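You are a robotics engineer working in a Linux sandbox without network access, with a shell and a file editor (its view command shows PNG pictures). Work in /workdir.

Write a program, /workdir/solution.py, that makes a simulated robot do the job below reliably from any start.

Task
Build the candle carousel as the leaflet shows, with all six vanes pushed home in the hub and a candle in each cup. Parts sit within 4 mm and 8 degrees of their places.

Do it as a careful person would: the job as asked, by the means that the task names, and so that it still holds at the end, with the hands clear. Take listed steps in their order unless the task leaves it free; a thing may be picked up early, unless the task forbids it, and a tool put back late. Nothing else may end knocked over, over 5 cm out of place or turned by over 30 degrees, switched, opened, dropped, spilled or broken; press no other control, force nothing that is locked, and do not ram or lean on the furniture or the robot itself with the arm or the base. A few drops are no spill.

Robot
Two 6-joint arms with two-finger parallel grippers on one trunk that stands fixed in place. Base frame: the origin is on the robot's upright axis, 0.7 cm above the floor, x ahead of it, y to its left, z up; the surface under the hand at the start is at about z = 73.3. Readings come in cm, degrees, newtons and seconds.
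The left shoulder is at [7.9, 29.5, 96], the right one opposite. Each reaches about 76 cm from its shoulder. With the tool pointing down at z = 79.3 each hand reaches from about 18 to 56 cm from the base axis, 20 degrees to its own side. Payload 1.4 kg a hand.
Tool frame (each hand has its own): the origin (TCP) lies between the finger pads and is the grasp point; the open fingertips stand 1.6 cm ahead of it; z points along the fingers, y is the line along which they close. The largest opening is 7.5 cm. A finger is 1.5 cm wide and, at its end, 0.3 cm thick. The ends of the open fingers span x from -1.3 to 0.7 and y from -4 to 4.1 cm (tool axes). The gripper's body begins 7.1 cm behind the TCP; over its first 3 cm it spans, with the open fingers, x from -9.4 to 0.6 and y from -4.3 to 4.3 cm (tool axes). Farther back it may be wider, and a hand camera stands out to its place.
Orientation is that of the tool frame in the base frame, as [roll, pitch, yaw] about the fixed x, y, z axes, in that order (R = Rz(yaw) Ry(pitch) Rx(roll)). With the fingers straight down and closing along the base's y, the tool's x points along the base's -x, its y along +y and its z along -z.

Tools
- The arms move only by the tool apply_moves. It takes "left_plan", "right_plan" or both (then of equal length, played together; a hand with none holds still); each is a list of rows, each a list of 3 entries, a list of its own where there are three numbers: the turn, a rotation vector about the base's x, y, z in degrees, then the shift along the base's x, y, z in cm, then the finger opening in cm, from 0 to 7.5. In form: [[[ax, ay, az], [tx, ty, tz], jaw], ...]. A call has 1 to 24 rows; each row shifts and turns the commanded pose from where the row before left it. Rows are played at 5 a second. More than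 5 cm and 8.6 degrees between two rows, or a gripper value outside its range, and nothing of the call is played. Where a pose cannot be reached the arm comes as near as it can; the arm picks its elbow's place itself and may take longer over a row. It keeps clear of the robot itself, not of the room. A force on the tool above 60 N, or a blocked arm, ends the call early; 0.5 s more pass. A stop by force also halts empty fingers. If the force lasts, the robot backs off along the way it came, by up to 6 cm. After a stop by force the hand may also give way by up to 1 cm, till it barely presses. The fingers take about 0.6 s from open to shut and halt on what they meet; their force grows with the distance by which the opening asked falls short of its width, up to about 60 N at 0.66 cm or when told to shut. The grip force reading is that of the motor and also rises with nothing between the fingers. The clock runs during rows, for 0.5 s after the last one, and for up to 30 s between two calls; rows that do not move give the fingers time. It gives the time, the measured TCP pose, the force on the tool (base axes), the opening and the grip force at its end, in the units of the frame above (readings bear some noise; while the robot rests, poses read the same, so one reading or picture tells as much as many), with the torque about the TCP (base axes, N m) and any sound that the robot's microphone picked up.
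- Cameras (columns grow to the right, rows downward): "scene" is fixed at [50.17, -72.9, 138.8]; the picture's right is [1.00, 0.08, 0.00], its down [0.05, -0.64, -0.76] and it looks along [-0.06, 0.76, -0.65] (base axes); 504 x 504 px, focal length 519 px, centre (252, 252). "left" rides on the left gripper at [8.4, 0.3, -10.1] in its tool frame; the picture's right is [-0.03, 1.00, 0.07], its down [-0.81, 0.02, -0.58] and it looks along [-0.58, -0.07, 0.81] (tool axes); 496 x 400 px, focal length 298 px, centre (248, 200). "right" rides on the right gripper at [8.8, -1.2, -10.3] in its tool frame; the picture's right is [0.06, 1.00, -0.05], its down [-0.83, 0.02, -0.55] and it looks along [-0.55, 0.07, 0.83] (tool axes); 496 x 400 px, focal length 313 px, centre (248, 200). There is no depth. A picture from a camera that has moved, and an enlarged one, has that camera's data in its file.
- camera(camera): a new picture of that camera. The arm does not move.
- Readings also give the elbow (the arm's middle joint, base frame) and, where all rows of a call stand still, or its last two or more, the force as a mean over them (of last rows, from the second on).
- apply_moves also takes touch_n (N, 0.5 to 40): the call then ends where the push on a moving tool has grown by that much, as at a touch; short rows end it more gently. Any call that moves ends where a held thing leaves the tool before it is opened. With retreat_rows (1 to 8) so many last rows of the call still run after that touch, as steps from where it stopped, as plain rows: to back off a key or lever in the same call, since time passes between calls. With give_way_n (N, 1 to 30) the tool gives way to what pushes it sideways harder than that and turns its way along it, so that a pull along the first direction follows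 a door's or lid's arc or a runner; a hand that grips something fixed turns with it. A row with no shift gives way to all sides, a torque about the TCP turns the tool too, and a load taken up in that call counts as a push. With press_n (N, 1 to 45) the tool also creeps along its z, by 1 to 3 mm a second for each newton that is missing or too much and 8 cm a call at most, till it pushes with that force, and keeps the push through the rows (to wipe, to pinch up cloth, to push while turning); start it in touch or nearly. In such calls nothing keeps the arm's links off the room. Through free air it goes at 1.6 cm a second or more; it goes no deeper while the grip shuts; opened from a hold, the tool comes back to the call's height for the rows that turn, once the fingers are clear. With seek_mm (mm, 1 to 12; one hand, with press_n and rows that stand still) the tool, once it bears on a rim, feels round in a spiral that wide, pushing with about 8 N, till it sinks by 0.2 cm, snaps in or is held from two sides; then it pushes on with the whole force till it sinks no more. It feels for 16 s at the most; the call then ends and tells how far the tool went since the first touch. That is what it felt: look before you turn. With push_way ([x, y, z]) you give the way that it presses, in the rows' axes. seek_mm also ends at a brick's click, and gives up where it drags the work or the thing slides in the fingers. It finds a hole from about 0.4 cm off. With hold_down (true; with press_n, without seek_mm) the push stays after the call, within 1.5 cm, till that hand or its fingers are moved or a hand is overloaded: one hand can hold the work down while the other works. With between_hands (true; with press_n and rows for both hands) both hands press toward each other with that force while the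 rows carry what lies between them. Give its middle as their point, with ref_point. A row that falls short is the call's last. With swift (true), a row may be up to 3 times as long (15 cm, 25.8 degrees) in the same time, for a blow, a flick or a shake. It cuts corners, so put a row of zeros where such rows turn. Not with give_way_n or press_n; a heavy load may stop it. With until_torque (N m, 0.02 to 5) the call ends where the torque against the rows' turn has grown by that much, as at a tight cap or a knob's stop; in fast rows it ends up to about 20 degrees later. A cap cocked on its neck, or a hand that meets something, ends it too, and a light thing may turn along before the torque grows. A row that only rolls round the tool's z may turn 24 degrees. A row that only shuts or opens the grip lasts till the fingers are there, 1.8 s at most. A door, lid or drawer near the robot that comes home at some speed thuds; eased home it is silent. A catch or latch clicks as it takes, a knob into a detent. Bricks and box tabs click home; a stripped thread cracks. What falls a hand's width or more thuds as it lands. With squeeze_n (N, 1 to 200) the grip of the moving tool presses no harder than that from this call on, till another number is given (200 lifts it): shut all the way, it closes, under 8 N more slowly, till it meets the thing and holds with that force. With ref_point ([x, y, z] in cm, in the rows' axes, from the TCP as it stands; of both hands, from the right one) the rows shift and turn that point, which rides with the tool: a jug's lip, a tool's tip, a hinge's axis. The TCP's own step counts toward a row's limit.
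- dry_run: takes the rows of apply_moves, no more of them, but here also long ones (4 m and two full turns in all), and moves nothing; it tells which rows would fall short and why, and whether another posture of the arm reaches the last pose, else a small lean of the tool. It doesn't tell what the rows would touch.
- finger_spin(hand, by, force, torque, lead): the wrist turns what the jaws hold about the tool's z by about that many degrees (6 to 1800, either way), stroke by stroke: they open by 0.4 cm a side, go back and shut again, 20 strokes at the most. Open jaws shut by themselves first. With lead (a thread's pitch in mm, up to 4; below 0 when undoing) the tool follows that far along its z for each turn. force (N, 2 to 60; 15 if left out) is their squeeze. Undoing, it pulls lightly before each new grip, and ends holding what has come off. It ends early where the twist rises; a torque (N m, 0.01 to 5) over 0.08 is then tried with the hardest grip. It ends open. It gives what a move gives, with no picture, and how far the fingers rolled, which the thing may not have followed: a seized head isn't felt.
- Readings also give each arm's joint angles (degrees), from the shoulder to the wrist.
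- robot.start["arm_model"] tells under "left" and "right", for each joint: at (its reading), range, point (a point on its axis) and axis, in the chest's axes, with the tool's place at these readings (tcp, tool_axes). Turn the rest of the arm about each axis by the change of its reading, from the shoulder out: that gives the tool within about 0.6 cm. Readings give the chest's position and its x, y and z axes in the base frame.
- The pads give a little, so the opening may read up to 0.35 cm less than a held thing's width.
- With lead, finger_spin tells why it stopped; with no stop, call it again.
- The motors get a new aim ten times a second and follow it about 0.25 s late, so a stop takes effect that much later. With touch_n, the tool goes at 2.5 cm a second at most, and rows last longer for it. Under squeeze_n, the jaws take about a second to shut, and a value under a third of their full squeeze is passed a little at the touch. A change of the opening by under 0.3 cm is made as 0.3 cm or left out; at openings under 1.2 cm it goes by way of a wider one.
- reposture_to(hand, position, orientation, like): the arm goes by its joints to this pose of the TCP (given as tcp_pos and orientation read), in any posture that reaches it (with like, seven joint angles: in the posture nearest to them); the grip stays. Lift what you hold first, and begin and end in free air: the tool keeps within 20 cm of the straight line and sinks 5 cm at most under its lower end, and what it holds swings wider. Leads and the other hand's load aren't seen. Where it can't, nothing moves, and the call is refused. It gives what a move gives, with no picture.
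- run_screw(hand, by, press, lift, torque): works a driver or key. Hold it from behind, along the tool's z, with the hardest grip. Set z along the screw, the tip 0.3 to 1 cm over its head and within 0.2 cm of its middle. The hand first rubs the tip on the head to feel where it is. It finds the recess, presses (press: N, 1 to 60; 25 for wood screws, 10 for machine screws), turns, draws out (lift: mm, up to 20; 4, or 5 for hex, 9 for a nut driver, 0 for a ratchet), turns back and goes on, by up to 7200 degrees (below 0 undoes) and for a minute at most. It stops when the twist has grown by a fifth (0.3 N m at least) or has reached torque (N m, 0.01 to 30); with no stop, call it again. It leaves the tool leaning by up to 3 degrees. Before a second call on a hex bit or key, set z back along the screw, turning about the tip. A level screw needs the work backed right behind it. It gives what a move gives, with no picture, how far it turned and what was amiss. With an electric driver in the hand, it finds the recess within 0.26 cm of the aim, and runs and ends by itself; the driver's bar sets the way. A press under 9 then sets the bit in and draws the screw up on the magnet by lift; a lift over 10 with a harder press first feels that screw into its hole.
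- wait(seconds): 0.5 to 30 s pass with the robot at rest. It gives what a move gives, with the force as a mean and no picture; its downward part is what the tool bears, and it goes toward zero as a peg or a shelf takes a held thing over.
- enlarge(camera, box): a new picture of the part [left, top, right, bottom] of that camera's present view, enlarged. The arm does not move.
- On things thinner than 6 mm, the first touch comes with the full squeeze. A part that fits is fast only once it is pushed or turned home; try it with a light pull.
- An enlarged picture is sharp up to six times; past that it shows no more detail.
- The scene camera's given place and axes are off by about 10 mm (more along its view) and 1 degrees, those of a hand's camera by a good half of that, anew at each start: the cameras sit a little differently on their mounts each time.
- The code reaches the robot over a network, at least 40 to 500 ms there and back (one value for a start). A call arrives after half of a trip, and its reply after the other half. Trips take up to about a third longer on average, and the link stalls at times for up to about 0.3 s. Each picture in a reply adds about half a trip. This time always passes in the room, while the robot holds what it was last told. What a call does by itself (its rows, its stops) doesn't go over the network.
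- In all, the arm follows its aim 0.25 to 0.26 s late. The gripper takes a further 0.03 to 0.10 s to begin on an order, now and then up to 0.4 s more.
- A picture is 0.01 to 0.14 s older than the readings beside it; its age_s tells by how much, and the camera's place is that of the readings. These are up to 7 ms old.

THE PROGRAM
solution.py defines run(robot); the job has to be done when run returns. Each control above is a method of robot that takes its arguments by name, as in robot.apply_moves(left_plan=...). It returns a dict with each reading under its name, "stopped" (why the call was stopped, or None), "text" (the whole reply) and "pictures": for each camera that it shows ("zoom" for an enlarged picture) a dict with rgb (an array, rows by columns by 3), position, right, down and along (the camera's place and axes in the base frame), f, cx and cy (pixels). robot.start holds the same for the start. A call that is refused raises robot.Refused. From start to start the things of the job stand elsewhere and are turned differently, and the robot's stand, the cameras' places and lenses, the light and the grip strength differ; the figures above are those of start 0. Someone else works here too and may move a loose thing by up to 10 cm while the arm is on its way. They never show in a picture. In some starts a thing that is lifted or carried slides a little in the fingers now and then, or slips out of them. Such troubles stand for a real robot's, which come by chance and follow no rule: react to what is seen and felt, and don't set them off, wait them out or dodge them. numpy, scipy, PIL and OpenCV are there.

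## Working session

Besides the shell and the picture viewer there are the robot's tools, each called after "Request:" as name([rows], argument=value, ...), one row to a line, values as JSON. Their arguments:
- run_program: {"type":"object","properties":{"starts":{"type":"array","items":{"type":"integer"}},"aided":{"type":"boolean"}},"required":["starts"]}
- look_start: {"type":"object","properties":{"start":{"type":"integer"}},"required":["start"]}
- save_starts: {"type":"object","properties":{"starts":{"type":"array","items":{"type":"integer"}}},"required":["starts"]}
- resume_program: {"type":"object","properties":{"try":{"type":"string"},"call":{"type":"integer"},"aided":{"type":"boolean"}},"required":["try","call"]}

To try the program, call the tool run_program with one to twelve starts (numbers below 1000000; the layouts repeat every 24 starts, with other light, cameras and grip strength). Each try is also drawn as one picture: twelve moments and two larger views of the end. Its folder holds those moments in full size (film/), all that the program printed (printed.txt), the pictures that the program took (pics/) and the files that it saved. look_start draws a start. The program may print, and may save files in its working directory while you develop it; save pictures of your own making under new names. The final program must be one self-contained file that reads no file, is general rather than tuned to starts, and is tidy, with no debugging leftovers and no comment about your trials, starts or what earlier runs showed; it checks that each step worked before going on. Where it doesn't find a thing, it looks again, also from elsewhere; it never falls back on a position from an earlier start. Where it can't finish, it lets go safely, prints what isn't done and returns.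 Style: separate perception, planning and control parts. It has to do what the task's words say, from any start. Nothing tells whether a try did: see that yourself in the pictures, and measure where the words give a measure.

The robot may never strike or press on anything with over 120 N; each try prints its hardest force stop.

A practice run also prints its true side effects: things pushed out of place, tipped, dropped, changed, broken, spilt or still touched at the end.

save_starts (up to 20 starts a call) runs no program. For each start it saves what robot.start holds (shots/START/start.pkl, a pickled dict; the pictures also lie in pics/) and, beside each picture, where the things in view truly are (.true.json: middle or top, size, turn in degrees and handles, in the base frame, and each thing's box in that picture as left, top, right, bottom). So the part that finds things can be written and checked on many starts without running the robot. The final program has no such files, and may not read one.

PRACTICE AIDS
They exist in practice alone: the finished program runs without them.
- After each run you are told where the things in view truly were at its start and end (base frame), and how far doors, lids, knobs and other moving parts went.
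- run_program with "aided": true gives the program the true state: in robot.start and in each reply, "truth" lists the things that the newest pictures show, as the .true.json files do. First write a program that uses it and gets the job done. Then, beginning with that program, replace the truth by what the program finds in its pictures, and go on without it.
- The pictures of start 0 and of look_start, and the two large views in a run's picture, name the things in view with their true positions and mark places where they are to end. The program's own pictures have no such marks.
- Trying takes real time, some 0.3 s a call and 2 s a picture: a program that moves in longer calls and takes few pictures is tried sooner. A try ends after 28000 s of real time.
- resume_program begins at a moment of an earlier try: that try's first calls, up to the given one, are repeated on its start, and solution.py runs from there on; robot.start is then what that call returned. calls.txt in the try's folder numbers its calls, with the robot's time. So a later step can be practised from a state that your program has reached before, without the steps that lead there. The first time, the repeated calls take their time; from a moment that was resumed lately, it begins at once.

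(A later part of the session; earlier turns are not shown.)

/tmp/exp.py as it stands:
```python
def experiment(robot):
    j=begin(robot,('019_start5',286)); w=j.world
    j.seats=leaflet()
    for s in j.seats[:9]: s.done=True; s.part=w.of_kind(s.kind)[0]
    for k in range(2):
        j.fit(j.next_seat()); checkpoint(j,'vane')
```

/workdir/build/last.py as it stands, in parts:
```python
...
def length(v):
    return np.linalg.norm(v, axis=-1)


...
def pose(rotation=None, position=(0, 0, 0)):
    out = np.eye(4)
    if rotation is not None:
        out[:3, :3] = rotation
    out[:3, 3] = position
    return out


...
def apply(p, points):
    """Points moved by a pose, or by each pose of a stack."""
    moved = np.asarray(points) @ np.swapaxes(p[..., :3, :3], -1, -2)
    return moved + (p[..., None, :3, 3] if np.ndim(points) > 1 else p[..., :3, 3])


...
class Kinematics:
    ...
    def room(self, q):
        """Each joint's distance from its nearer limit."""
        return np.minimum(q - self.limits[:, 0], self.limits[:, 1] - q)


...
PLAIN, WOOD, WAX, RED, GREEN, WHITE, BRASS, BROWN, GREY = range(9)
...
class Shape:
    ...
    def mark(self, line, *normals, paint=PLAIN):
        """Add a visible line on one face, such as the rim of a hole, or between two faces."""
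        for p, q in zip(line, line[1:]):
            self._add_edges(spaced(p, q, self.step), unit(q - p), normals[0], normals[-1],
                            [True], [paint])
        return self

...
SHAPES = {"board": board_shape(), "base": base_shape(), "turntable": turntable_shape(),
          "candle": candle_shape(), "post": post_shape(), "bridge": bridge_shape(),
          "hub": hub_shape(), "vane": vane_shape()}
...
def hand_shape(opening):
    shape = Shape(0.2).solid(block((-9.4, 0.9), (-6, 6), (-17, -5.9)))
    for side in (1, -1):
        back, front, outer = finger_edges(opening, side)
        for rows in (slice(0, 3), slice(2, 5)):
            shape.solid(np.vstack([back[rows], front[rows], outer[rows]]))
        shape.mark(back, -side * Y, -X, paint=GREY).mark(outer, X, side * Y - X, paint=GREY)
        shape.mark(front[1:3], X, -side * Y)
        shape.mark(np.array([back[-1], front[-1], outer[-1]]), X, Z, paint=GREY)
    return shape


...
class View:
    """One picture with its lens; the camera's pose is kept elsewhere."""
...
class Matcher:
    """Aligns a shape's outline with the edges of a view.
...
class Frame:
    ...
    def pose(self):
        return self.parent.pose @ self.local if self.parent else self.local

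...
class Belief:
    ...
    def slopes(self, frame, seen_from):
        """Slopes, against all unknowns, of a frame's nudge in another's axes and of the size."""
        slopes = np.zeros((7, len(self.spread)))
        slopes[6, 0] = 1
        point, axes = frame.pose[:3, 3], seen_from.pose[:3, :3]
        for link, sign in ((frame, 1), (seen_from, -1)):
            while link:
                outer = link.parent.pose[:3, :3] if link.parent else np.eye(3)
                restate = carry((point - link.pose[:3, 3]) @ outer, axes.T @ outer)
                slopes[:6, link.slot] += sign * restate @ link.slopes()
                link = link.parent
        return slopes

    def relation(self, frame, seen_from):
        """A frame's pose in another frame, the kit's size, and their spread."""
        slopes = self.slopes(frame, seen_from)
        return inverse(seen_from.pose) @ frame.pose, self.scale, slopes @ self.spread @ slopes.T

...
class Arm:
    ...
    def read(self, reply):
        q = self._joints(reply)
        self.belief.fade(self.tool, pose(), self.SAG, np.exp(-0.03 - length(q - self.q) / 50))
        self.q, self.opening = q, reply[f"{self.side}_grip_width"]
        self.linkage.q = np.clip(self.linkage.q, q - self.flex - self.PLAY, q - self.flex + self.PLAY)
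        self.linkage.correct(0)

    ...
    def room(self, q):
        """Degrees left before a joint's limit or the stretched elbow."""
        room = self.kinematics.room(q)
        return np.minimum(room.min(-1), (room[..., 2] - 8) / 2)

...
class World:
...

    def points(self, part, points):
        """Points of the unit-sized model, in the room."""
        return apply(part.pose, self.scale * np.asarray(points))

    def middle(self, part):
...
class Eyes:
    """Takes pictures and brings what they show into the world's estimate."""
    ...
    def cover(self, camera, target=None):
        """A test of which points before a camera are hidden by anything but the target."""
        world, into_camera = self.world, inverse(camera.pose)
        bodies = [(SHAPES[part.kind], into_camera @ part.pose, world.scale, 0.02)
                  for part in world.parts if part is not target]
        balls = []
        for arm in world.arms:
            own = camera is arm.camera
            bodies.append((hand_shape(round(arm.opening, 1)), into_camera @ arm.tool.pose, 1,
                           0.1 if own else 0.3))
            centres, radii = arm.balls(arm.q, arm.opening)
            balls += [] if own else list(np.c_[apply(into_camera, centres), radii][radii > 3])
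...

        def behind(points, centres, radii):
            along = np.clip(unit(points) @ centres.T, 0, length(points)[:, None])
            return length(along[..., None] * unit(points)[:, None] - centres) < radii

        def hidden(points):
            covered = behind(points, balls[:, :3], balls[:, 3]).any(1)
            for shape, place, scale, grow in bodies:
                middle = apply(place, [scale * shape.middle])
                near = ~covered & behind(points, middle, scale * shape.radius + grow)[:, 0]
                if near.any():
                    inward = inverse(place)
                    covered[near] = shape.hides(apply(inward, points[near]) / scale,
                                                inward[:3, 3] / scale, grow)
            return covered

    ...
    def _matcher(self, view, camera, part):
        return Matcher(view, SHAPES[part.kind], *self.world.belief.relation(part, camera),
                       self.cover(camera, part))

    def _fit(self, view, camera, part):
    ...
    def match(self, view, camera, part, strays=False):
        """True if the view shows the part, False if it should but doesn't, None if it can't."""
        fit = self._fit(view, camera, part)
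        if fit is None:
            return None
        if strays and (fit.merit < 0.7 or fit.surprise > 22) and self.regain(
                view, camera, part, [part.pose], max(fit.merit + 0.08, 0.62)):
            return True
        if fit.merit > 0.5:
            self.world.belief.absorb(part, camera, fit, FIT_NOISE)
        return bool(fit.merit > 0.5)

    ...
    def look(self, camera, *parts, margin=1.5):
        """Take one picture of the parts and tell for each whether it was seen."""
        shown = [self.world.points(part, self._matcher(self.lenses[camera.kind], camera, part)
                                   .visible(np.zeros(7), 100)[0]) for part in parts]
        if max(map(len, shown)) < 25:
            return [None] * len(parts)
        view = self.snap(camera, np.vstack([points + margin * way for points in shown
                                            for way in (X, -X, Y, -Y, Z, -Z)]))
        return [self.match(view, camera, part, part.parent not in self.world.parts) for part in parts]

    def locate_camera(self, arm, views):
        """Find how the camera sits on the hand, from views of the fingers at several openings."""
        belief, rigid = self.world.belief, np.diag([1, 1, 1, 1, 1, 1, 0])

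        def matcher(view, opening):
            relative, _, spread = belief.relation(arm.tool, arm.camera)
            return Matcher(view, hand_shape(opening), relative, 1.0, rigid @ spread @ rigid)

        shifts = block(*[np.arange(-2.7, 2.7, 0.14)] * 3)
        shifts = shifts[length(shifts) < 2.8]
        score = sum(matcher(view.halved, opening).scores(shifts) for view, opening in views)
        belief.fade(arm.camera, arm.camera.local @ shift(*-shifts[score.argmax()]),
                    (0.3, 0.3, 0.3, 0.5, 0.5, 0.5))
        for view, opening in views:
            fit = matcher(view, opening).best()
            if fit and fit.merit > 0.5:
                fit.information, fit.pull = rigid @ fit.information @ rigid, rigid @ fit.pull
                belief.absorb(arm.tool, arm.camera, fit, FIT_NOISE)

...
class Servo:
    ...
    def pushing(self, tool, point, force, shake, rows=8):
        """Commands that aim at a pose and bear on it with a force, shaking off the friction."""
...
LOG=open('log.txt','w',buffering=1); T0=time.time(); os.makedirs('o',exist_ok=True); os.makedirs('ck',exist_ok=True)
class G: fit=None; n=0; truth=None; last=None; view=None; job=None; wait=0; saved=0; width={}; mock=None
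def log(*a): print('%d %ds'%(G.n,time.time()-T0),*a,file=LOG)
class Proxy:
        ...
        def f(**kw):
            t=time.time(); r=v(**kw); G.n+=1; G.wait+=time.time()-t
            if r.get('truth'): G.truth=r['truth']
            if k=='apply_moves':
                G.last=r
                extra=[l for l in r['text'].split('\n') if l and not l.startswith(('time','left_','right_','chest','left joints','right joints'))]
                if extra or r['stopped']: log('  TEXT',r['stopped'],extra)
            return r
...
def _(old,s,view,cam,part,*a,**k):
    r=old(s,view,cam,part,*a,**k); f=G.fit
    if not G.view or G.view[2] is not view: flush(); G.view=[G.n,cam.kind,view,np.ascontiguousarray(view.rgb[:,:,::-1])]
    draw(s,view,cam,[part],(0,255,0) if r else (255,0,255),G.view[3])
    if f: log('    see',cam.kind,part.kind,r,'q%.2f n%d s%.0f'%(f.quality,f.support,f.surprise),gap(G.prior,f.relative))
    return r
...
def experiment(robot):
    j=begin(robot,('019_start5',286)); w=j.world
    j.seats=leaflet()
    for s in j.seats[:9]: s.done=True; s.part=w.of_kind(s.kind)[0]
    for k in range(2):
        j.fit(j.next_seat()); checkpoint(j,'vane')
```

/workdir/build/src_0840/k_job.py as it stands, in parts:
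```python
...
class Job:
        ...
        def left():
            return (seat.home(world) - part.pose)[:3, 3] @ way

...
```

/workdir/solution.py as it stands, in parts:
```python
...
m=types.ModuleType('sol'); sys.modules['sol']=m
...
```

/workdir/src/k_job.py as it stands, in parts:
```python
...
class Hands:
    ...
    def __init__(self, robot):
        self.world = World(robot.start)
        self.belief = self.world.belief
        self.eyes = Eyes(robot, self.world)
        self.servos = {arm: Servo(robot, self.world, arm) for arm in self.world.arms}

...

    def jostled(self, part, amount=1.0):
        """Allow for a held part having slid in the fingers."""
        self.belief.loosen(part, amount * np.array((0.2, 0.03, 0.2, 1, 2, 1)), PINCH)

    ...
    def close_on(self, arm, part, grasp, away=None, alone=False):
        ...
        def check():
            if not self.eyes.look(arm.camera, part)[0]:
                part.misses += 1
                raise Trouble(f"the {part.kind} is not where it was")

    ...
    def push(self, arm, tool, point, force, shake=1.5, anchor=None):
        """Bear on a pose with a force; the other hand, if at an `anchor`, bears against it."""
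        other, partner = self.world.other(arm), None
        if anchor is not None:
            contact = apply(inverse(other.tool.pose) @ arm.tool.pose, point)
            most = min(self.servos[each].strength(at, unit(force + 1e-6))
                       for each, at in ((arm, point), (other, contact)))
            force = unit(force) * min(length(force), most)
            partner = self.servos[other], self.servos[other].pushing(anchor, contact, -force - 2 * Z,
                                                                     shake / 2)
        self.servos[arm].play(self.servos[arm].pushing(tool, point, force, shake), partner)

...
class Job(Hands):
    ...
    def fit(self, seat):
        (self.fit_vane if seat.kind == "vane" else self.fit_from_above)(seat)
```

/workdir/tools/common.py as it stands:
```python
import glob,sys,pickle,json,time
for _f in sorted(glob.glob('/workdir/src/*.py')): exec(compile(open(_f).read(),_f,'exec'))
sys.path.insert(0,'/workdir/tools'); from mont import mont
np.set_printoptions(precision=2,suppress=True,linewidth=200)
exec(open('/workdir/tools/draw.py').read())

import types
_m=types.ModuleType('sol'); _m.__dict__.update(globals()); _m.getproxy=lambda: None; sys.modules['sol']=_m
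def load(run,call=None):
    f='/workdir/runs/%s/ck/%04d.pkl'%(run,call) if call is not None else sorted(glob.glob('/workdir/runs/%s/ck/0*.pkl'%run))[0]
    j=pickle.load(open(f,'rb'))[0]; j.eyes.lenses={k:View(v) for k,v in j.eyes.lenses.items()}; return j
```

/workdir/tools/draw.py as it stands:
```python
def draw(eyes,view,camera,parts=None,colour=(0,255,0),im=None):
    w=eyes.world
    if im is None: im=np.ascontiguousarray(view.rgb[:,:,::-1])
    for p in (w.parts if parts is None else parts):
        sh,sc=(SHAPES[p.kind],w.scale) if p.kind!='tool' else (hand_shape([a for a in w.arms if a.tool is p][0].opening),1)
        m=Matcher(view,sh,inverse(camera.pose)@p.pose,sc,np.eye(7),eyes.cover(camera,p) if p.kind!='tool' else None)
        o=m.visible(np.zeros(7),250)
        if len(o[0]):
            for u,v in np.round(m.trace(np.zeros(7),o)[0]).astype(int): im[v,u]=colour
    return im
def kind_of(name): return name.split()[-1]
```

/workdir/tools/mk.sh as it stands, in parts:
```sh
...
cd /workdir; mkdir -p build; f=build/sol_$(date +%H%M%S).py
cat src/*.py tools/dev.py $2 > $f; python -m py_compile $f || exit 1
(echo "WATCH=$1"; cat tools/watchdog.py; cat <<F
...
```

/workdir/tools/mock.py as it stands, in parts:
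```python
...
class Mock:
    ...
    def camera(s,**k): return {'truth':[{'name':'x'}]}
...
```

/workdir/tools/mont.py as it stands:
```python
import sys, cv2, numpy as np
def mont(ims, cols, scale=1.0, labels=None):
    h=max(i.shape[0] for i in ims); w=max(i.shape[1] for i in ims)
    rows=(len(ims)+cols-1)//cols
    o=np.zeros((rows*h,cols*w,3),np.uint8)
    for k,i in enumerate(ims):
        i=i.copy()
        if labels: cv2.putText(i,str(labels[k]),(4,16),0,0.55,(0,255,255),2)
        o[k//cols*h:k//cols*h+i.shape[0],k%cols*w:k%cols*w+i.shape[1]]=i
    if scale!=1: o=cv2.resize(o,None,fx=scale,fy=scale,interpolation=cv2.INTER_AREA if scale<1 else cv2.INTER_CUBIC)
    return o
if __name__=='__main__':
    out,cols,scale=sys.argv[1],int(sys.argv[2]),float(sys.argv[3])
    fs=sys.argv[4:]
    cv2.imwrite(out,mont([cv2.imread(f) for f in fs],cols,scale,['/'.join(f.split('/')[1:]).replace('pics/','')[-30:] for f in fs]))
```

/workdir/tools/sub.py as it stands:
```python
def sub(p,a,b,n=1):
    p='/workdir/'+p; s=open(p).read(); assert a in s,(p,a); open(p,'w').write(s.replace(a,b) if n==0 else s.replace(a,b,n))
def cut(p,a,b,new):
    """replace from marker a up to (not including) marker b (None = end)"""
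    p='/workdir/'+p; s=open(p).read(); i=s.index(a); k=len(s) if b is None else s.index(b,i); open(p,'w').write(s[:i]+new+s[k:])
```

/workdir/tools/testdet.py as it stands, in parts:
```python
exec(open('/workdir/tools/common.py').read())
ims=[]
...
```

Request:
resume_program(try="019_start5", call=286, aided=true)

```text
start 5: the program ran to its end; ended at 457 s after 17 calls; force stops 0; side effects: fir vane5 is still touched; picture: runs/025_start5/film.png
truly, at the start (base frame, cm): carousel turntable middle [46.9, 18.3, 85.4], turned -168.0 degrees; carousel post middle [49.3, 36.3, 84.4], turned -168.0 degrees; carousel post middle [49.7, 30.4, 84.4], turned -115.0 degrees; carousel bridge middle [30.1, 4.9, 76.4], turned 94.0 degrees; vane hub middle [35.2, 18.2, 78.3], turned 178.0 degrees; carousel vane middle [29.7, -17.2, 76.5], turned -84.0 degrees; carousel vane middle [25.2, -3.4, 75.7], turned 83.0 degrees; carousel vane middle [49.0, -16.7, 76.5], turned 107.0 degrees; carousel vane middle [31.6, -32.0, 76.6], turned -60.0 degrees; carousel vane middle [39.5, -36.1, 76.5], turned -84.0 degrees; carousel vane middle [52.6, -35.9, 77.5], turned -92.0 degrees; carousel candle middle [29.5, 42.0, 77.7], turned 107.0 degrees; carousel candle middle [52.3, 38.3, 78.6], turned -155.0 degrees; carousel candle middle [27.3, 15.8, 78.6], turned -37.0 degrees; carousel candle middle [53.9, 28.1, 78.6], turned -73.0 degrees; carousel project board middle [41.8, -0.2, 76.2], turned -86.0 degrees
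truly, at the end (base frame, cm): carousel turntable middle [44.5, 0.1, 87.5], turned 177.0 degrees; carousel post middle [44.1, 7.1, 84.5], turned 164.0 degrees; carousel post middle [44.9, -7.0, 84.5], turned -129.0 degrees; carousel bridge middle [44.4, 0.1, 92.0], turned 93.0 degrees; vane hub middle [44.5, 0.0, 97.3], turned 106.0 degrees; carousel vane middle [29.7, -17.2, 76.5], turned -84.0 degrees; carousel vane middle [49.0, -16.7, 76.5], turned 107.0 degrees; carousel vane middle [31.6, -32.0, 76.6], turned -61.0 degrees; carousel vane middle [39.5, -36.1, 76.5], turned -84.0 degrees; carousel vane middle [34.6, -22.2, 89.6], turned 146.0 degrees; carousel candle middle [29.5, 42.0, 77.7], turned 107.0 degrees; carousel candle middle [52.3, 38.3, 78.6], turned -155.0 degrees; carousel candle middle [27.3, 15.8, 78.6], turned -37.0 degrees; carousel candle middle [53.9, 28.1, 78.6], turned -73.0 degrees; carousel project board middle [41.8, -0.2, 76.2], turned -86.0 degrees; carousel base middle [44.5, 0.0, 77.5], turned -86.0 degrees
                              ~~~^^^^^^^^^^^^^^^^^^^^^
  File "/workdir/build/sol_084836.py", line 1831, in close_on
    check()
    ~~~~~^^
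  File "/workdir/build/sol_084836.py", line 1820, in check
    raise Trouble(f"the {part.kind} is not where it was")
sol.Trouble: the vane is not where it was
```

```bash
cd /workdir; cut -c1-200 runs/025_start5/log.txt | head -40; ls runs/025_start5/o; python tools/mont.py /tmp/m.png 3 1 $(ls runs/025_start5/o/*.jpg | tail -6); tail -32 /tmp/mock/log.txt | head -12 | cut -c1-200
```

```text
286 2s  PLAN 10.2 right relay (9.05, 0, 0) 2.2s
286 2s  TAKE right vane [ 52.37 -36.4   77.  ] cost 0.0 tilt 21 yaw 88 [2.75 0.   0.  ] [-0.22  0.    0.84]
287 7s    glide right 1 [ 52.63 -33.93  83.67] q [ -6.  46.  70.  61.  20. -94.] err [-0.01  0.01  0.21  0.15  0.06  0.05]
288 8s     see right vane True q0.80 n193 s9 [ 0.25 -0.33 -0.16  0.44  2.5   2.03]
289 10s    glide right 1 [ 52.61 -34.23  80.31] q [ -6.  52.  68.  60.  19. -96.] err [-0.04  0.26  0.24  0.26  0.01  0.1 ]
290 10s     see right vane True q0.85 n206 s5 [ 0.12  0.    0.02 -0.26  0.1   0.09]
291 11s    glide right 1 [ 52.41 -34.16  78.77] q [ -6.  53.  70.  58.  19. -96.] err [-0.12  0.3  -0.09  0.24  0.1  -0.03]
292 12s    steer 1 True 2.2->0.3 [ 0.03  0.    0.03  0.72 -0.03 -0.3 ]
293 13s     see right vane True q0.89 n204 s0 [ 0.02 -0.01 -0.02 -0.04 -0.07 -0.07]
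293 13s    steer 0 True 0.3->0.3 [ 0.01 -0.01  0.02  0.74 -0.12 -0.32]
293 13s   * tool grasping [-0.    0.02 -0.02 -0.74  0.12  0.32] base [-0.15 -0.08] F [-4.1, 3.0, -5.0] [-4.1, 1.3, -0.2]
294 15s    grip 0 1.32 38.0
295 18s    glide right 1 [ 52.05 -34.26  81.55] q [ -6.  51.  67.  64.  19. -96.] err [ 0.15 -0.65  0.32 -0.29 -0.1  -0.  ]
296 19s     see right vane True q0.87 n182 s0 [ 0.02 -0.02  0.03  0.19 -0.9  -1.21]
298 29s    glide right 1 [ 36.12 -24.16  88.34] q [-6. 35. 94. 70. 26. 28.] err [ 0.27 -0.43  0.43 -0.22  0.1   0.28]
299 30s     see right vane True q0.83 n183 s0 [-0.01 -0.01  0.    0.05 -0.25 -0.26]
299 30s  TAKE left vane [ 34.09 -22.52  89.3 ] cost 0.0 tilt 50 yaw -149 [9.05 0.   0.  ] [-0.33  0.    0.56]
300 36s    glide left 1 [ 30.14 -17.19  94.79] q [-68.  23. 103.   7.   7.  85.] err [-0.1  -0.61  0.83 -0.43  0.01  0.03]
301 37s     regain left vane True from 0.60 [ 0.2  -1.66 -0.66 -2.26  2.59 -1.95]
301 37s     see left vane True q0.76 n140 s5 [ 0.48 -0.41  1.75 -3.43  1.84 -0.69]
302 40s    glide left 1 [ 31.4  -20.3   92.81] q [-66.  31.  96.   5.   2.  85.] err [ 0.18  0.08  0.27 -0.33 -0.14  0.12]
303 40s     regain left vane False from 0.49 
303 40s     see left vane False q0.50 n140 s3 [-0.13 -0.3  -0.09  2.8  -0.56 -0.23]
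303 40s Traceback (most recent call last):
  File "/workdir/build/sol_084836.py", line 2275, in devrun
    try: experiment(robot)
         ~~~~~~~~~~^^^^^^^
  File "/workdir/build/sol_084836.py", line 2283, in experiment
    j.fit(j.next_seat()); checkpoint(j,'vane')
    ~~~~~^^^^^^^^^^^^^^^
  File "/workdir/build/sol_084836.py", line 2177, in fit
    (self.fit_vane if seat.kind == "vane" else self.fit_from_above)(seat)
    ~~~~~~~~~~~~~~~~~~~~~~~~~~~~~~~~~~~~~~~~~~~~~~~~~~~~~~~~~~~~~~~^^^^^^
  File "/workdir/build/sol_084836.py", line 2139, in fit_vane
    arm, seats = self.fetch(seat), [each for each in self.seats if not each.part]
                 ~~~~~~~~~~^^^^^^
  File "/workdir/build/sol_084836.py", line 2105, in fetch
    self.hand_over(plan.arm, plan.part, plan.relay)
    ~~~~~~~~~~~~~~^^^^^^^^^^^^^^^^^^^^^^^^^^^^^^^^^
  File "/workdir/build/sol_084836.py", line 1892, in hand_over
0288_right.jpg
0290_right.jpg
0293_right.jpg
0296_right.jpg
0299_right.jpg
0301_left.jpg
0303_left.jpg
334 6s    steer 5 False 10.7->10.5 [-1.1  -1.25 -0.47 -3.02  2.22  0.82]
334 6s   * tool grasping [ 1.04  1.18  0.47  3.02 -2.22 -0.82] base [-0.14 -0.07] F [0, 0, 0] [0, 0, 0]
334 6s Traceback (most recent call last):
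  File "/workdir/build/last.py", line 2275, in devrun
    try: experiment(robot)
         ~~~~~~~~~~^^^^^^^
  File "/workdir/build/last.py", line 2283, in experiment
    j.fit(j.next_seat()); checkpoint(j,'vane')
    ~~~~~^^^^^^^^^^^^^^^
  File "/workdir/build/last.py", line 2177, in fit
    (self.fit_vane if seat.kind == "vane" else self.fit_from_above)(seat)
    ~~~~~~~~~~~~~~~~~~~~~~~~~~~~~~~~~~~~~~~~~~~~~~~~~~~~~~~~~~~~~~~^^^^^^
```

View /tmp/m.png

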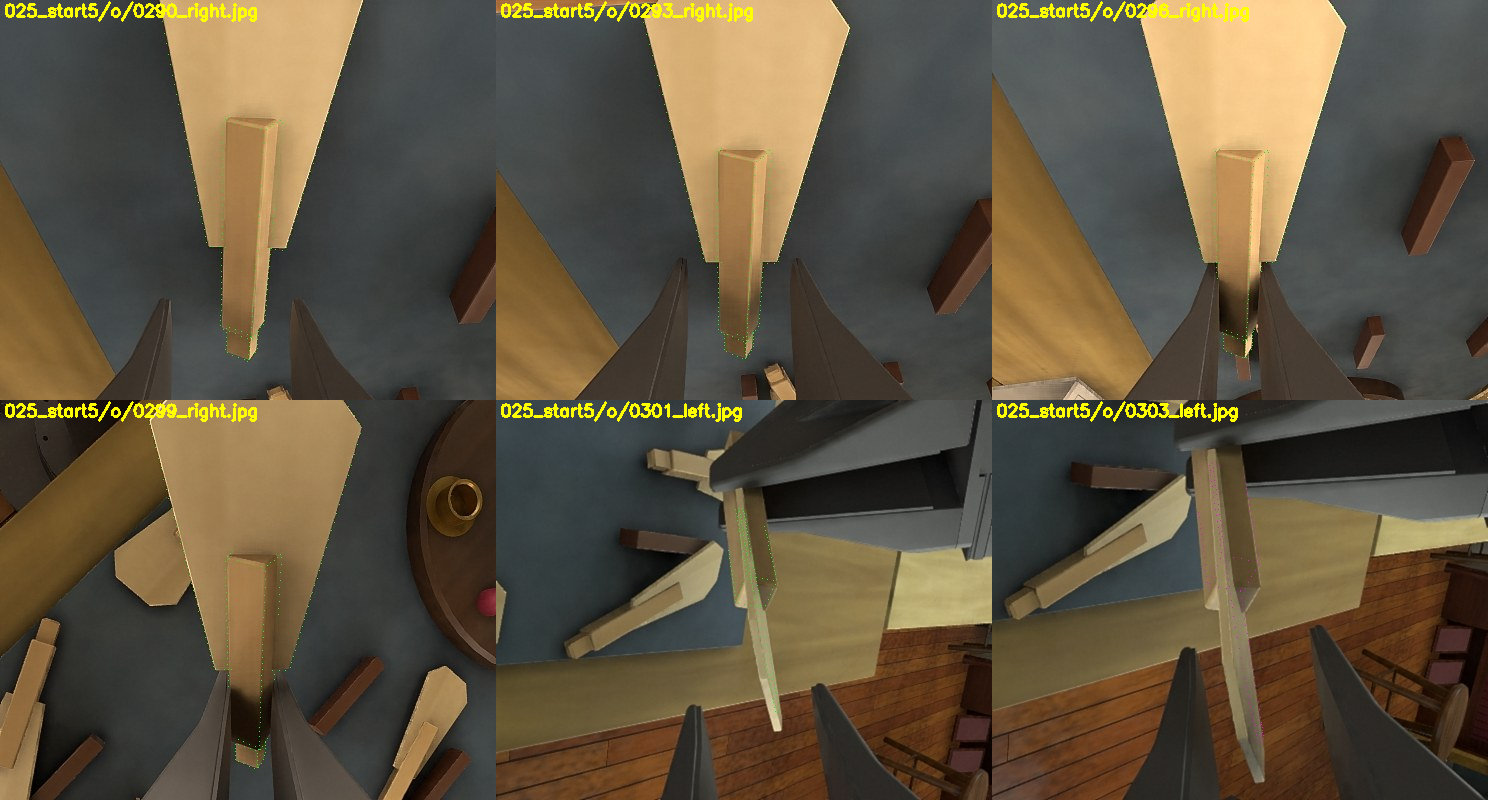

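```bash
cd /workdir; ls runs/025_start5/film runs/025_start5/pics | tail -32 | tr '\n' ' '; python - <<'E'
import cv2,glob,numpy as np
a=[cv2.resize(cv2.imread(f)[0:400,130:380],None,fx=2.2,fy=2.2,interpolation=cv2.INTER_CUBIC) for f in sorted(glob.glob('runs/025_start5/o/*left.jpg'))]
cv2.imwrite('/tmp/m.png',np.hstack(a))
exec(open('tools/common.py').read())
j=load('019_start5',286); w=j.world; b=w.belief
for a in w.arms:
    print(a.side,a.linkage.offsets,np.sqrt(np.diag(b.spread)[a.linkage.slot]),gap(pose(),a.linkage.parent.local),np.sqrt(np.diag(b.spread)[a.camera.slot]))
print(w.scale,b.spread[0,0]**.5)
E
```

```text
runs/025_start5/film: 00_422s.png 01_422s.png 02_422s.png 03_446s.png 04_446s.png 05_446s.png 06_446s.png 07_446s.png 08_446s.png 09_457s.png 10_457s.png 11_457s.png  runs/025_start5/pics: 330_zoom.json 330_zoom.png 332_zoom.json 332_zoom.png 334_zoom.json 334_zoom.png 337_zoom.json 337_zoom.png 340_zoom.json 340_zoom.png 344_zoom.json 344_zoom.png 346_zoom.json 346_zoom.png 348_zoom.json 348_zoom.png left [ 0.47  0.9   0.23 -4.6  -1.37 -1.29] [0.42 0.26 0.35 0.3  0.15 0.22] [-1.1   0.35  0.07  0.12 -0.47 -0.  ] [0.03 0.03 0.04 0.11 0.12 0.12]
right [-0.96  0.93 -0.49  3.66  1.42 -0.76] [0.44 0.28 0.43 0.35 0.15 0.26] [ 1.11 -0.3  -0.38  0.01 -0.14  0.  ] [0.03 0.03 0.04 0.1  0.12 0.13]
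1.023256290855606 0.0019194592313280308
```

View /tmp/m.png

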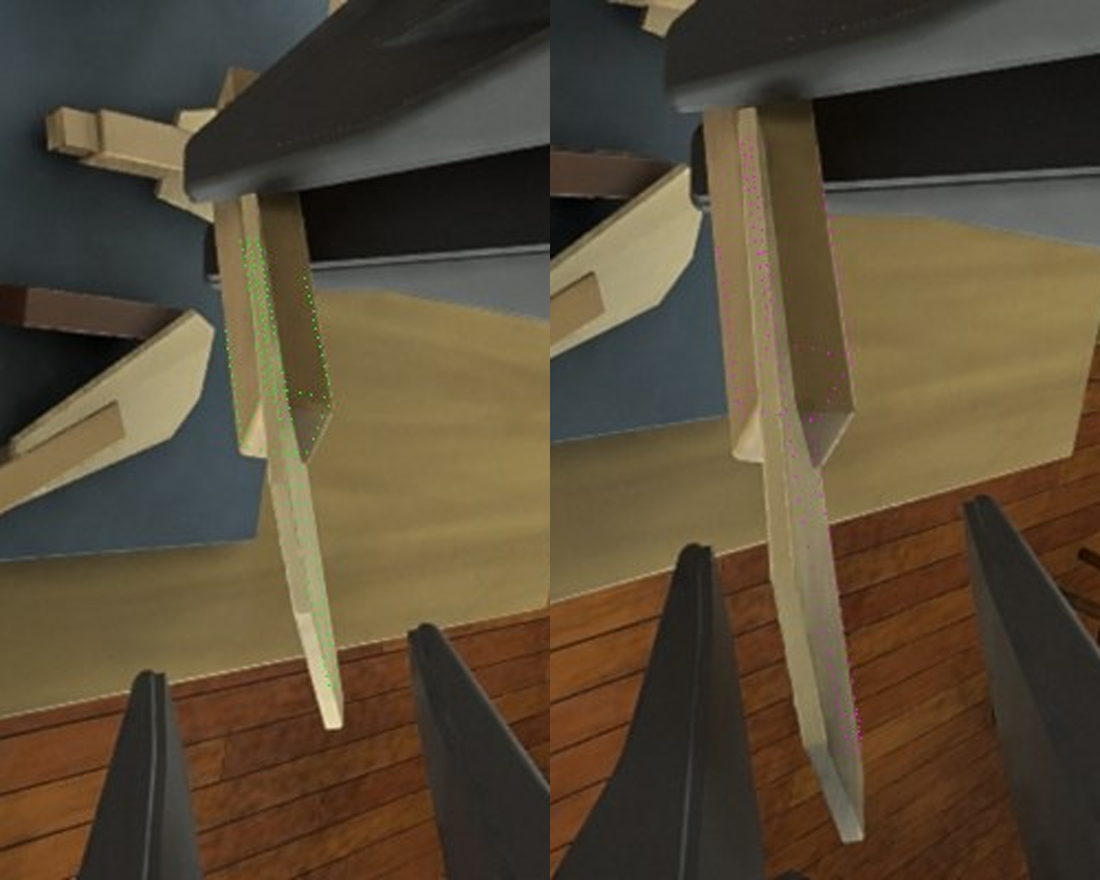

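View /workdir/runs/025_start5/film.png

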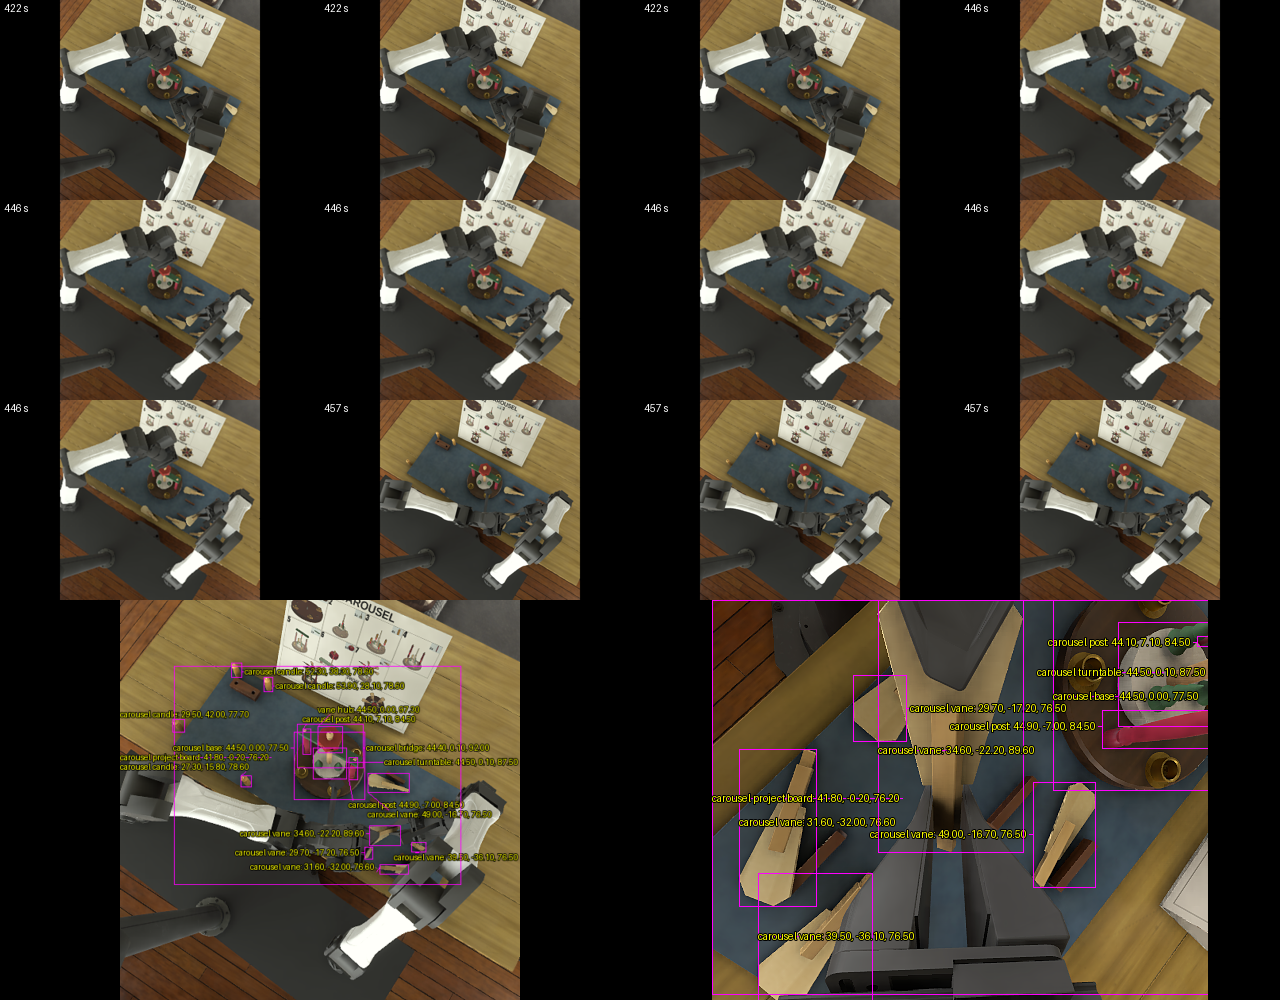

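```bash
cd /workdir; grep -n -A14 "321 6s  TAKE" /tmp/mock/log.txt | cut -c1-200; tail -40 /tmp/mock/log.txt | head -9 | cut -c1-200; python - <<'E'
exec(open('tools/common.py').read())
j=load('019_start5',286); print(j.world.arms[0].kinematics.limits.T, j.world.arms[0].kinematics.wrist_in_tool, j.world.arms[0].kinematics.link)
E
```

```text
50:321 6s  TAKE right vane [ 29.56 -17.52  76.16] cost 2.8 tilt 3 yaw -265 [2.75 0.   0.  ] [0.03 0.   1.49]
51-322 6s    glide right 2 [ 30.38 -13.38  83.19] q [ 44.  12. 125.  33.  -2. -51.] err [ 0.    0.66  0.62  2.36 -0.52 -0.08]
52-323 6s    glide right 1 [ 30.47 -13.3   79.69] q [ 44.  17. 128.  24.  -2. -51.] err [ 0.    0.66  0.62  2.36 -0.52 -0.08]
53-324 6s    glide right 1 [ 30.49 -13.27  78.17] q [ 44.  20. 129.  21.  -2. -51.] err [ 0.    0.66  0.62  2.36 -0.52 -0.08]
54-329 6s    steer 5 False 12.0->10.7 [-1.13 -1.29 -0.46 -3.03  2.18  0.59]
55-334 6s    steer 5 False 10.7->10.5 [-1.1  -1.25 -0.47 -3.02  2.22  0.82]
56-334 6s   * tool grasping [ 1.04  1.18  0.47  3.02 -2.22 -0.82] base [-0.14 -0.07] F [0, 0, 0] [0, 0, 0]
57-334 6s Traceback (most recent call last):
58-  File "/workdir/build/last.py", line 2275, in devrun
59-    try: experiment(robot)
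60-         ~~~~~~~~~~^^^^^^^
61-  File "/workdir/build/last.py", line 2283, in experiment
62-    j.fit(j.next_seat()); checkpoint(j,'vane')
63-    ~~~~~^^^^^^^^^^^^^^^
64-  File "/workdir/build/last.py", line 2177, in fit
321 3s   * vane released [0.1  0.12 0.19] [ 0.09  0.1   0.08 -0.01 -0.12  0.15] base [-0.14 -0.07] F [0, 0, 0] [0, 0, 0]
321 3s CHECKPOINT vane scale 1.0233
321 6s  PLAN 13.0 right relay (9.05, 0, 0) 2.5s
321 6s  TAKE right vane [ 29.56 -17.52  76.16] cost 2.8 tilt 3 yaw -265 [2.75 0.   0.  ] [0.03 0.   1.49]
322 6s    glide right 2 [ 30.38 -13.38  83.19] q [ 44.  12. 125.  33.  -2. -51.] err [ 0.    0.66  0.62  2.36 -0.52 -0.08]
323 6s    glide right 1 [ 30.47 -13.3   79.69] q [ 44.  17. 128.  24.  -2. -51.] err [ 0.    0.66  0.62  2.36 -0.52 -0.08]
324 6s    glide right 1 [ 30.49 -13.27  78.17] q [ 44.  20. 129.  21.  -2. -51.] err [ 0.    0.66  0.62  2.36 -0.52 -0.08]
329 6s    steer 5 False 12.0->10.7 [-1.13 -1.29 -0.46 -3.03  2.18  0.59]
334 6s    steer 5 False 10.7->10.5 [-1.1  -1.25 -0.47 -3.02  2.22  0.82]
[[-110.    -88.     13.77  -88.    -88.   -118.  ]
 [ 110.    118.    175.     88.     88.    118.  ]] [ -4.4   -0.   -16.63] 7.403083402334508
```

```bash
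cd /workdir; cat > /tmp/ed.py <<'E'
exec(open('/workdir/tools/sub.py').read())
sub('src/k_job.py','''self.servos[other].pushing(anchor, contact, -force - 2 * Z,
                                                                     shake / 2)''','''self.servos[other].pushing(
                anchor, contact, -force - 0.1 * length(force) * Z, shake / 2)''')
sub('src/g_world.py','''    def points(self, part, points):
        """Points of the unit-sized model, in the room."""
        return apply(part.pose, self.scale * np.asarray(points))
''','''    def model(self, frame):
        """The shape of a part or a tool, and its size."""
        for arm in self.arms:
            if frame is arm.tool:
                return hand_shape(round(arm.opening, 1)), 1.0
        return SHAPES[frame.kind], self.scale

    def points(self, frame, points):
        """Points of the unit-sized model, in the room."""
        return apply(frame.pose, self.model(frame)[1] * np.asarray(points))
''')
cut('src/h_eyes.py','        bodies = [(SHAPES','        def behind','''        bodies = [(*world.model(frame), into_camera @ frame.pose,
                   0.02 if frame.kind != "tool" else 0.1 if frame is camera.parent else 0.25)
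                  for frame in world.parts + [arm.tool for arm in world.arms] if frame is not target]
        balls = np.vstack([np.c_[apply(into_camera, centres), radii][radii > 3]
                           for centres, radii in (arm.balls(arm.q, arm.opening) for arm in world.arms
                                                  if camera is not arm.camera)])

''')
sub('src/h_eyes.py','for shape, place, scale, grow in bodies','for shape, scale, place, grow in bodies')
sub('src/h_eyes.py','''        return Matcher(view, SHAPES[part.kind], *self.world.belief.relation(part, camera),
                       self.cover(camera, part))
''','''        shape, scale = self.world.model(part)
        relative, spread = self.world.belief.relation(part, camera)
        return Matcher(view, shape, relative, scale, spread, self.cover(camera, part))
''')
sub('src/f_belief.py','slopes[6, 0] = 1','slopes[6, 0] = frame.kind != "tool"')
sub('src/f_belief.py','''"""A frame's pose in another frame, the kit's size, and their spread."""''','''"""A frame's pose in another frame, and the spread of that pose and of its size."""''')
sub('src/f_belief.py','frame.pose, self.scale, slopes @','frame.pose, slopes @')
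sub('src/h_eyes.py','belief, rigid = self.world.belief, np.diag([1, 1, 1, 1, 1, 1, 0])','belief = self.world.belief')
sub('src/h_eyes.py','relative, _, spread = belief','relative, spread = belief')
sub('src/h_eyes.py','1.0, rigid @ spread @ rigid)','1.0, spread)')
sub('src/h_eyes.py','''                fit.information, fit.pull = rigid @ fit.information @ rigid, rigid @ fit.pull
''','')
sub('src/h_eyes.py','''        return [self.match(view, camera, part, part.parent not in self.world.parts) for part in parts]''','''        return [self.match(view, camera, part, part.parent in (camera.parent, self.world.board))
                for part in parts]''')
sub('src/h_eyes.py','max(fit.merit + 0.08, 0.62)','max(fit.merit + 0.12, 0.66)')
sub('src/c_kit.py','''        shape.mark(back, -side * Y, -X, paint=GREY).mark(outer, X, side * Y - X, paint=GREY)
        shape.mark(front[1:3], X, -side * Y)
        shape.mark(np.array([back[-1], front[-1], outer[-1]]), X, Z, paint=GREY)
''','''        shape.mark(back, -side * Y, side * Y - X, paint=GREY)
        shape.mark(outer, X, side * Y - X, paint=GREY).mark(front[1:3], X, -side * Y)
        shape.mark(np.array([back[-1], front[-1], outer[-1]]), X, Z, paint=GREY)
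''')
sub('src/k_job.py','''            if not self.eyes.look(arm.camera, part)[0]:
                part.misses += 1
''','''            if not self.sees(arm, part):
                part.misses += 1
''')
sub('src/k_job.py','''    def jostled(''','''    def sees(self, arm, part):
        """Whether a hand sees the part that it is to grip; two hands also see each other."""
        other = self.world.other(arm)
        if part.parent is not other.tool:
            return self.eyes.look(arm.camera, part)[0]
        offered = self.eyes.look(other.camera, part, arm.tool, margin=0.5)
        return any(self.eyes.look(arm.camera, other.tool, part) + offered[1:]) and offered[0]

    def jostled(''')
sub('tools/dev.py','''    r=old(s,view,cam,part,*a,**k); f=G.fit
''','''    pk=None if G.mock else pickle.dumps((s.world,cam,part)); G.fit=None
    r=old(s,view,cam,part,*a,**k); f=G.fit
    if f and f.support>=25 and (f.merit<G.dump and (part.kind=='tool' or f.relative[2,3]<30)): pickle.dump((pk,dict(png=cv2.imencode('.png',view.rgb)[1],f=view.f,cx=view.centre[0]+.5,cy=view.centre[1]+.5)),open('ck/m%04d_%s.pkl'%(G.n,part.kind),'wb'))
''')
sub('tools/dev.py','class G: fit','class G: dump=0.62; fit')
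open('/workdir/tools/common.py','a').write('''def loadm(f):
    pk,v=pickle.load(open(f,'rb')); w,cam,part=pickle.loads(pk); v['rgb']=cv2.imdecode(v['png'],1); e=Eyes.__new__(Eyes); e.world=w
    return e,View(v),cam,part
''')
E
python /tmp/ed.py; sed -i 's/    j.seats=leaflet()/    j.seats=leaflet(); G.dump=1/' /tmp/exp.py; tools/mk.sh 1500 /tmp/exp.py; time timeout 200 python tools/mock.py /workdir/build/last.py 2>&1 | tail -5; cut -c1-220 /tmp/mock/log.txt | grep -v steer | grep -E "PLAN|TAKE|pushed|swung|released"; df -h /workdir | tail -1
```

```text
rows 959 pics 58
286 2s  PLAN 10.2 right relay (9.05, 0, 0) 2.2s
286 2s  TAKE right vane [ 52.37 -36.4   77.  ] cost 0.0 tilt 21 yaw 88 [2.75 0.   0.  ] [-0.22  0.    0.84]
293 2s  TAKE left vane [ 33.92 -22.19  89.43] cost 0.0 tilt 49 yaw -152 [9.05 0.   0.  ] [-0.33  0.    0.56]
303 3s  TAKE right hub [44.56 -0.32 96.87] cost 0.0 tilt 65 yaw 15 [-0.91 -0.53  1.58] [-0.01  0.    1.4 ]
309 3s   * hub swung 44.7678728687668 [-0.07  0.1  -0.05 -0.03  0.05  0.15] base [-0.13 -0.09] F [0, 0, 0] [0, 0, 0]
315 3s   * vane pushed 8 [0.1  0.12 0.19] [ 0.09  0.1   0.08 -0.01 -0.12  0.15] base [-0.13 -0.09] F [0, 0, 0] [0, 0, 0]
316 3s   * vane pushed 14 [0.1  0.12 0.19] [ 0.09  0.1   0.08 -0.01 -0.12  0.15] base [-0.13 -0.09] F [0, 0, 0] [0, 0, 0]
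321 3s   * vane released [0.1  0.12 0.19] [ 0.09  0.1   0.08 -0.01 -0.12  0.15] base [-0.14 -0.07] F [0, 0, 0] [0, 0, 0]
321 6s  PLAN 13.0 right relay (9.05, 0, 0) 2.4s
321 6s  TAKE right vane [ 29.56 -17.52  76.16] cost 2.8 tilt 3 yaw -265 [2.75 0.   0.  ] [0.03 0.   1.49]
328 6s  TAKE left vane [ 35.67 -20.74  87.49] cost 0.0 tilt 78 yaw 22 [9.05 0.   0.  ] [-0.33  0.    0.56]
337 7s  TAKE right hub [44.47 -0.21 96.82] cost 0.0 tilt 65 yaw 0 [-0.91 -0.53  1.58] [-0.01  0.    1.4 ]
343 8s   * hub swung 59.849879185673345 [-0.07  0.1  -0.05 -0.03  0.05  0.15] base [-0.14 -0.07] F [0, 0, 0] [0, 0, 0]
349 8s   * vane pushed 8 [0.1  0.12 0.19] [ 0.09  0.1   0.08 -0.01 -0.12  0.15] base [-0.14 -0.07] F [0, 0, 0] [0, 0, 0]
350 8s   * vane pushed 14 [0.1  0.12 0.19] [ 0.09  0.1   0.08 -0.01 -0.12  0.15] base [-0.14 -0.07] F [0, 0, 0] [0, 0, 0]
355 8s   * vane released [0.1  0.12 0.19] [ 0.09  0.1   0.08 -0.01 -0.12  0.15] base [-0.25 -0.13] F [0, 0, 0] [0, 0, 0]
/dev/vda        252G  2.0G   80G   3% /
real	0m9.076s
user	0m9.776s
sys	0m0.141s
```

Request:
resume_program(try="019_start5", call=286, aided=true)

```text
start 5: the program ran to its end; ended at 690 s after 176 calls; force stops 0; side effects: the hand isn't clear of fir vane0; picture: runs/026_start5/film.png
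truly, at the start (base frame, cm): carousel turntable middle [46.9, 18.3, 85.4], turned -168.0 degrees; carousel post middle [49.3, 36.3, 84.4], turned -168.0 degrees; carousel post middle [49.7, 30.4, 84.4], turned -115.0 degrees; carousel bridge middle [30.1, 4.9, 76.4], turned 94.0 degrees; vane hub middle [35.2, 18.2, 78.3], turned 178.0 degrees; carousel vane middle [29.7, -17.2, 76.5], turned -84.0 degrees; carousel vane middle [25.2, -3.4, 75.7], turned 83.0 degrees; carousel vane middle [49.0, -16.7, 76.5], turned 107.0 degrees; carousel vane middle [31.6, -32.0, 76.6], turned -60.0 degrees; carousel vane middle [39.5, -36.1, 76.5], turned -84.0 degrees; carousel vane middle [52.6, -35.9, 77.5], turned -92.0 degrees; carousel candle middle [29.5, 42.0, 77.7], turned 107.0 degrees; carousel candle middle [52.3, 38.3, 78.6], turned -155.0 degrees; carousel candle middle [27.3, 15.8, 78.6], turned -37.0 degrees; carousel candle middle [53.9, 28.1, 78.6], turned -73.0 degrees; carousel project board middle [41.8, -0.2, 76.2], turned -86.0 degrees
truly, at the end (base frame, cm): carousel turntable middle [44.4, 0.1, 87.5], turned -151.0 degrees; carousel post middle [44.1, 7.1, 84.5], turned 163.0 degrees; carousel post middle [44.9, -7.0, 84.5], turned -130.0 degrees; carousel bridge middle [44.4, 0.1, 92.0], turned 93.0 degrees; vane hub middle [44.3, 0.2, 97.3], turned -150.0 degrees; carousel vane middle [44.3, 7.3, 95.8], turned 91.0 degrees; carousel vane middle [25.2, -3.4, 75.7], turned 83.0 degrees; carousel vane middle [49.0, -16.7, 76.5], turned 107.0 degrees; carousel vane middle [31.5, -32.0, 76.6], turned -61.0 degrees; carousel vane middle [39.5, -36.1, 76.5], turned -84.0 degrees; carousel vane middle [38.2, 3.7, 95.8], turned 150.0 degrees; carousel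 candle middle [29.5, 42.0, 77.7], turned 107.0 degrees; carousel candle middle [52.3, 38.3, 78.6], turned -155.0 degrees; carousel candle middle [27.3, 15.8, 78.6], turned -37.0 degrees; carousel candle middle [53.9, 28.1, 78.6], turned -73.0 degrees; carousel base middle [44.5, 0.0, 77.5], turned -86.0 degrees
```

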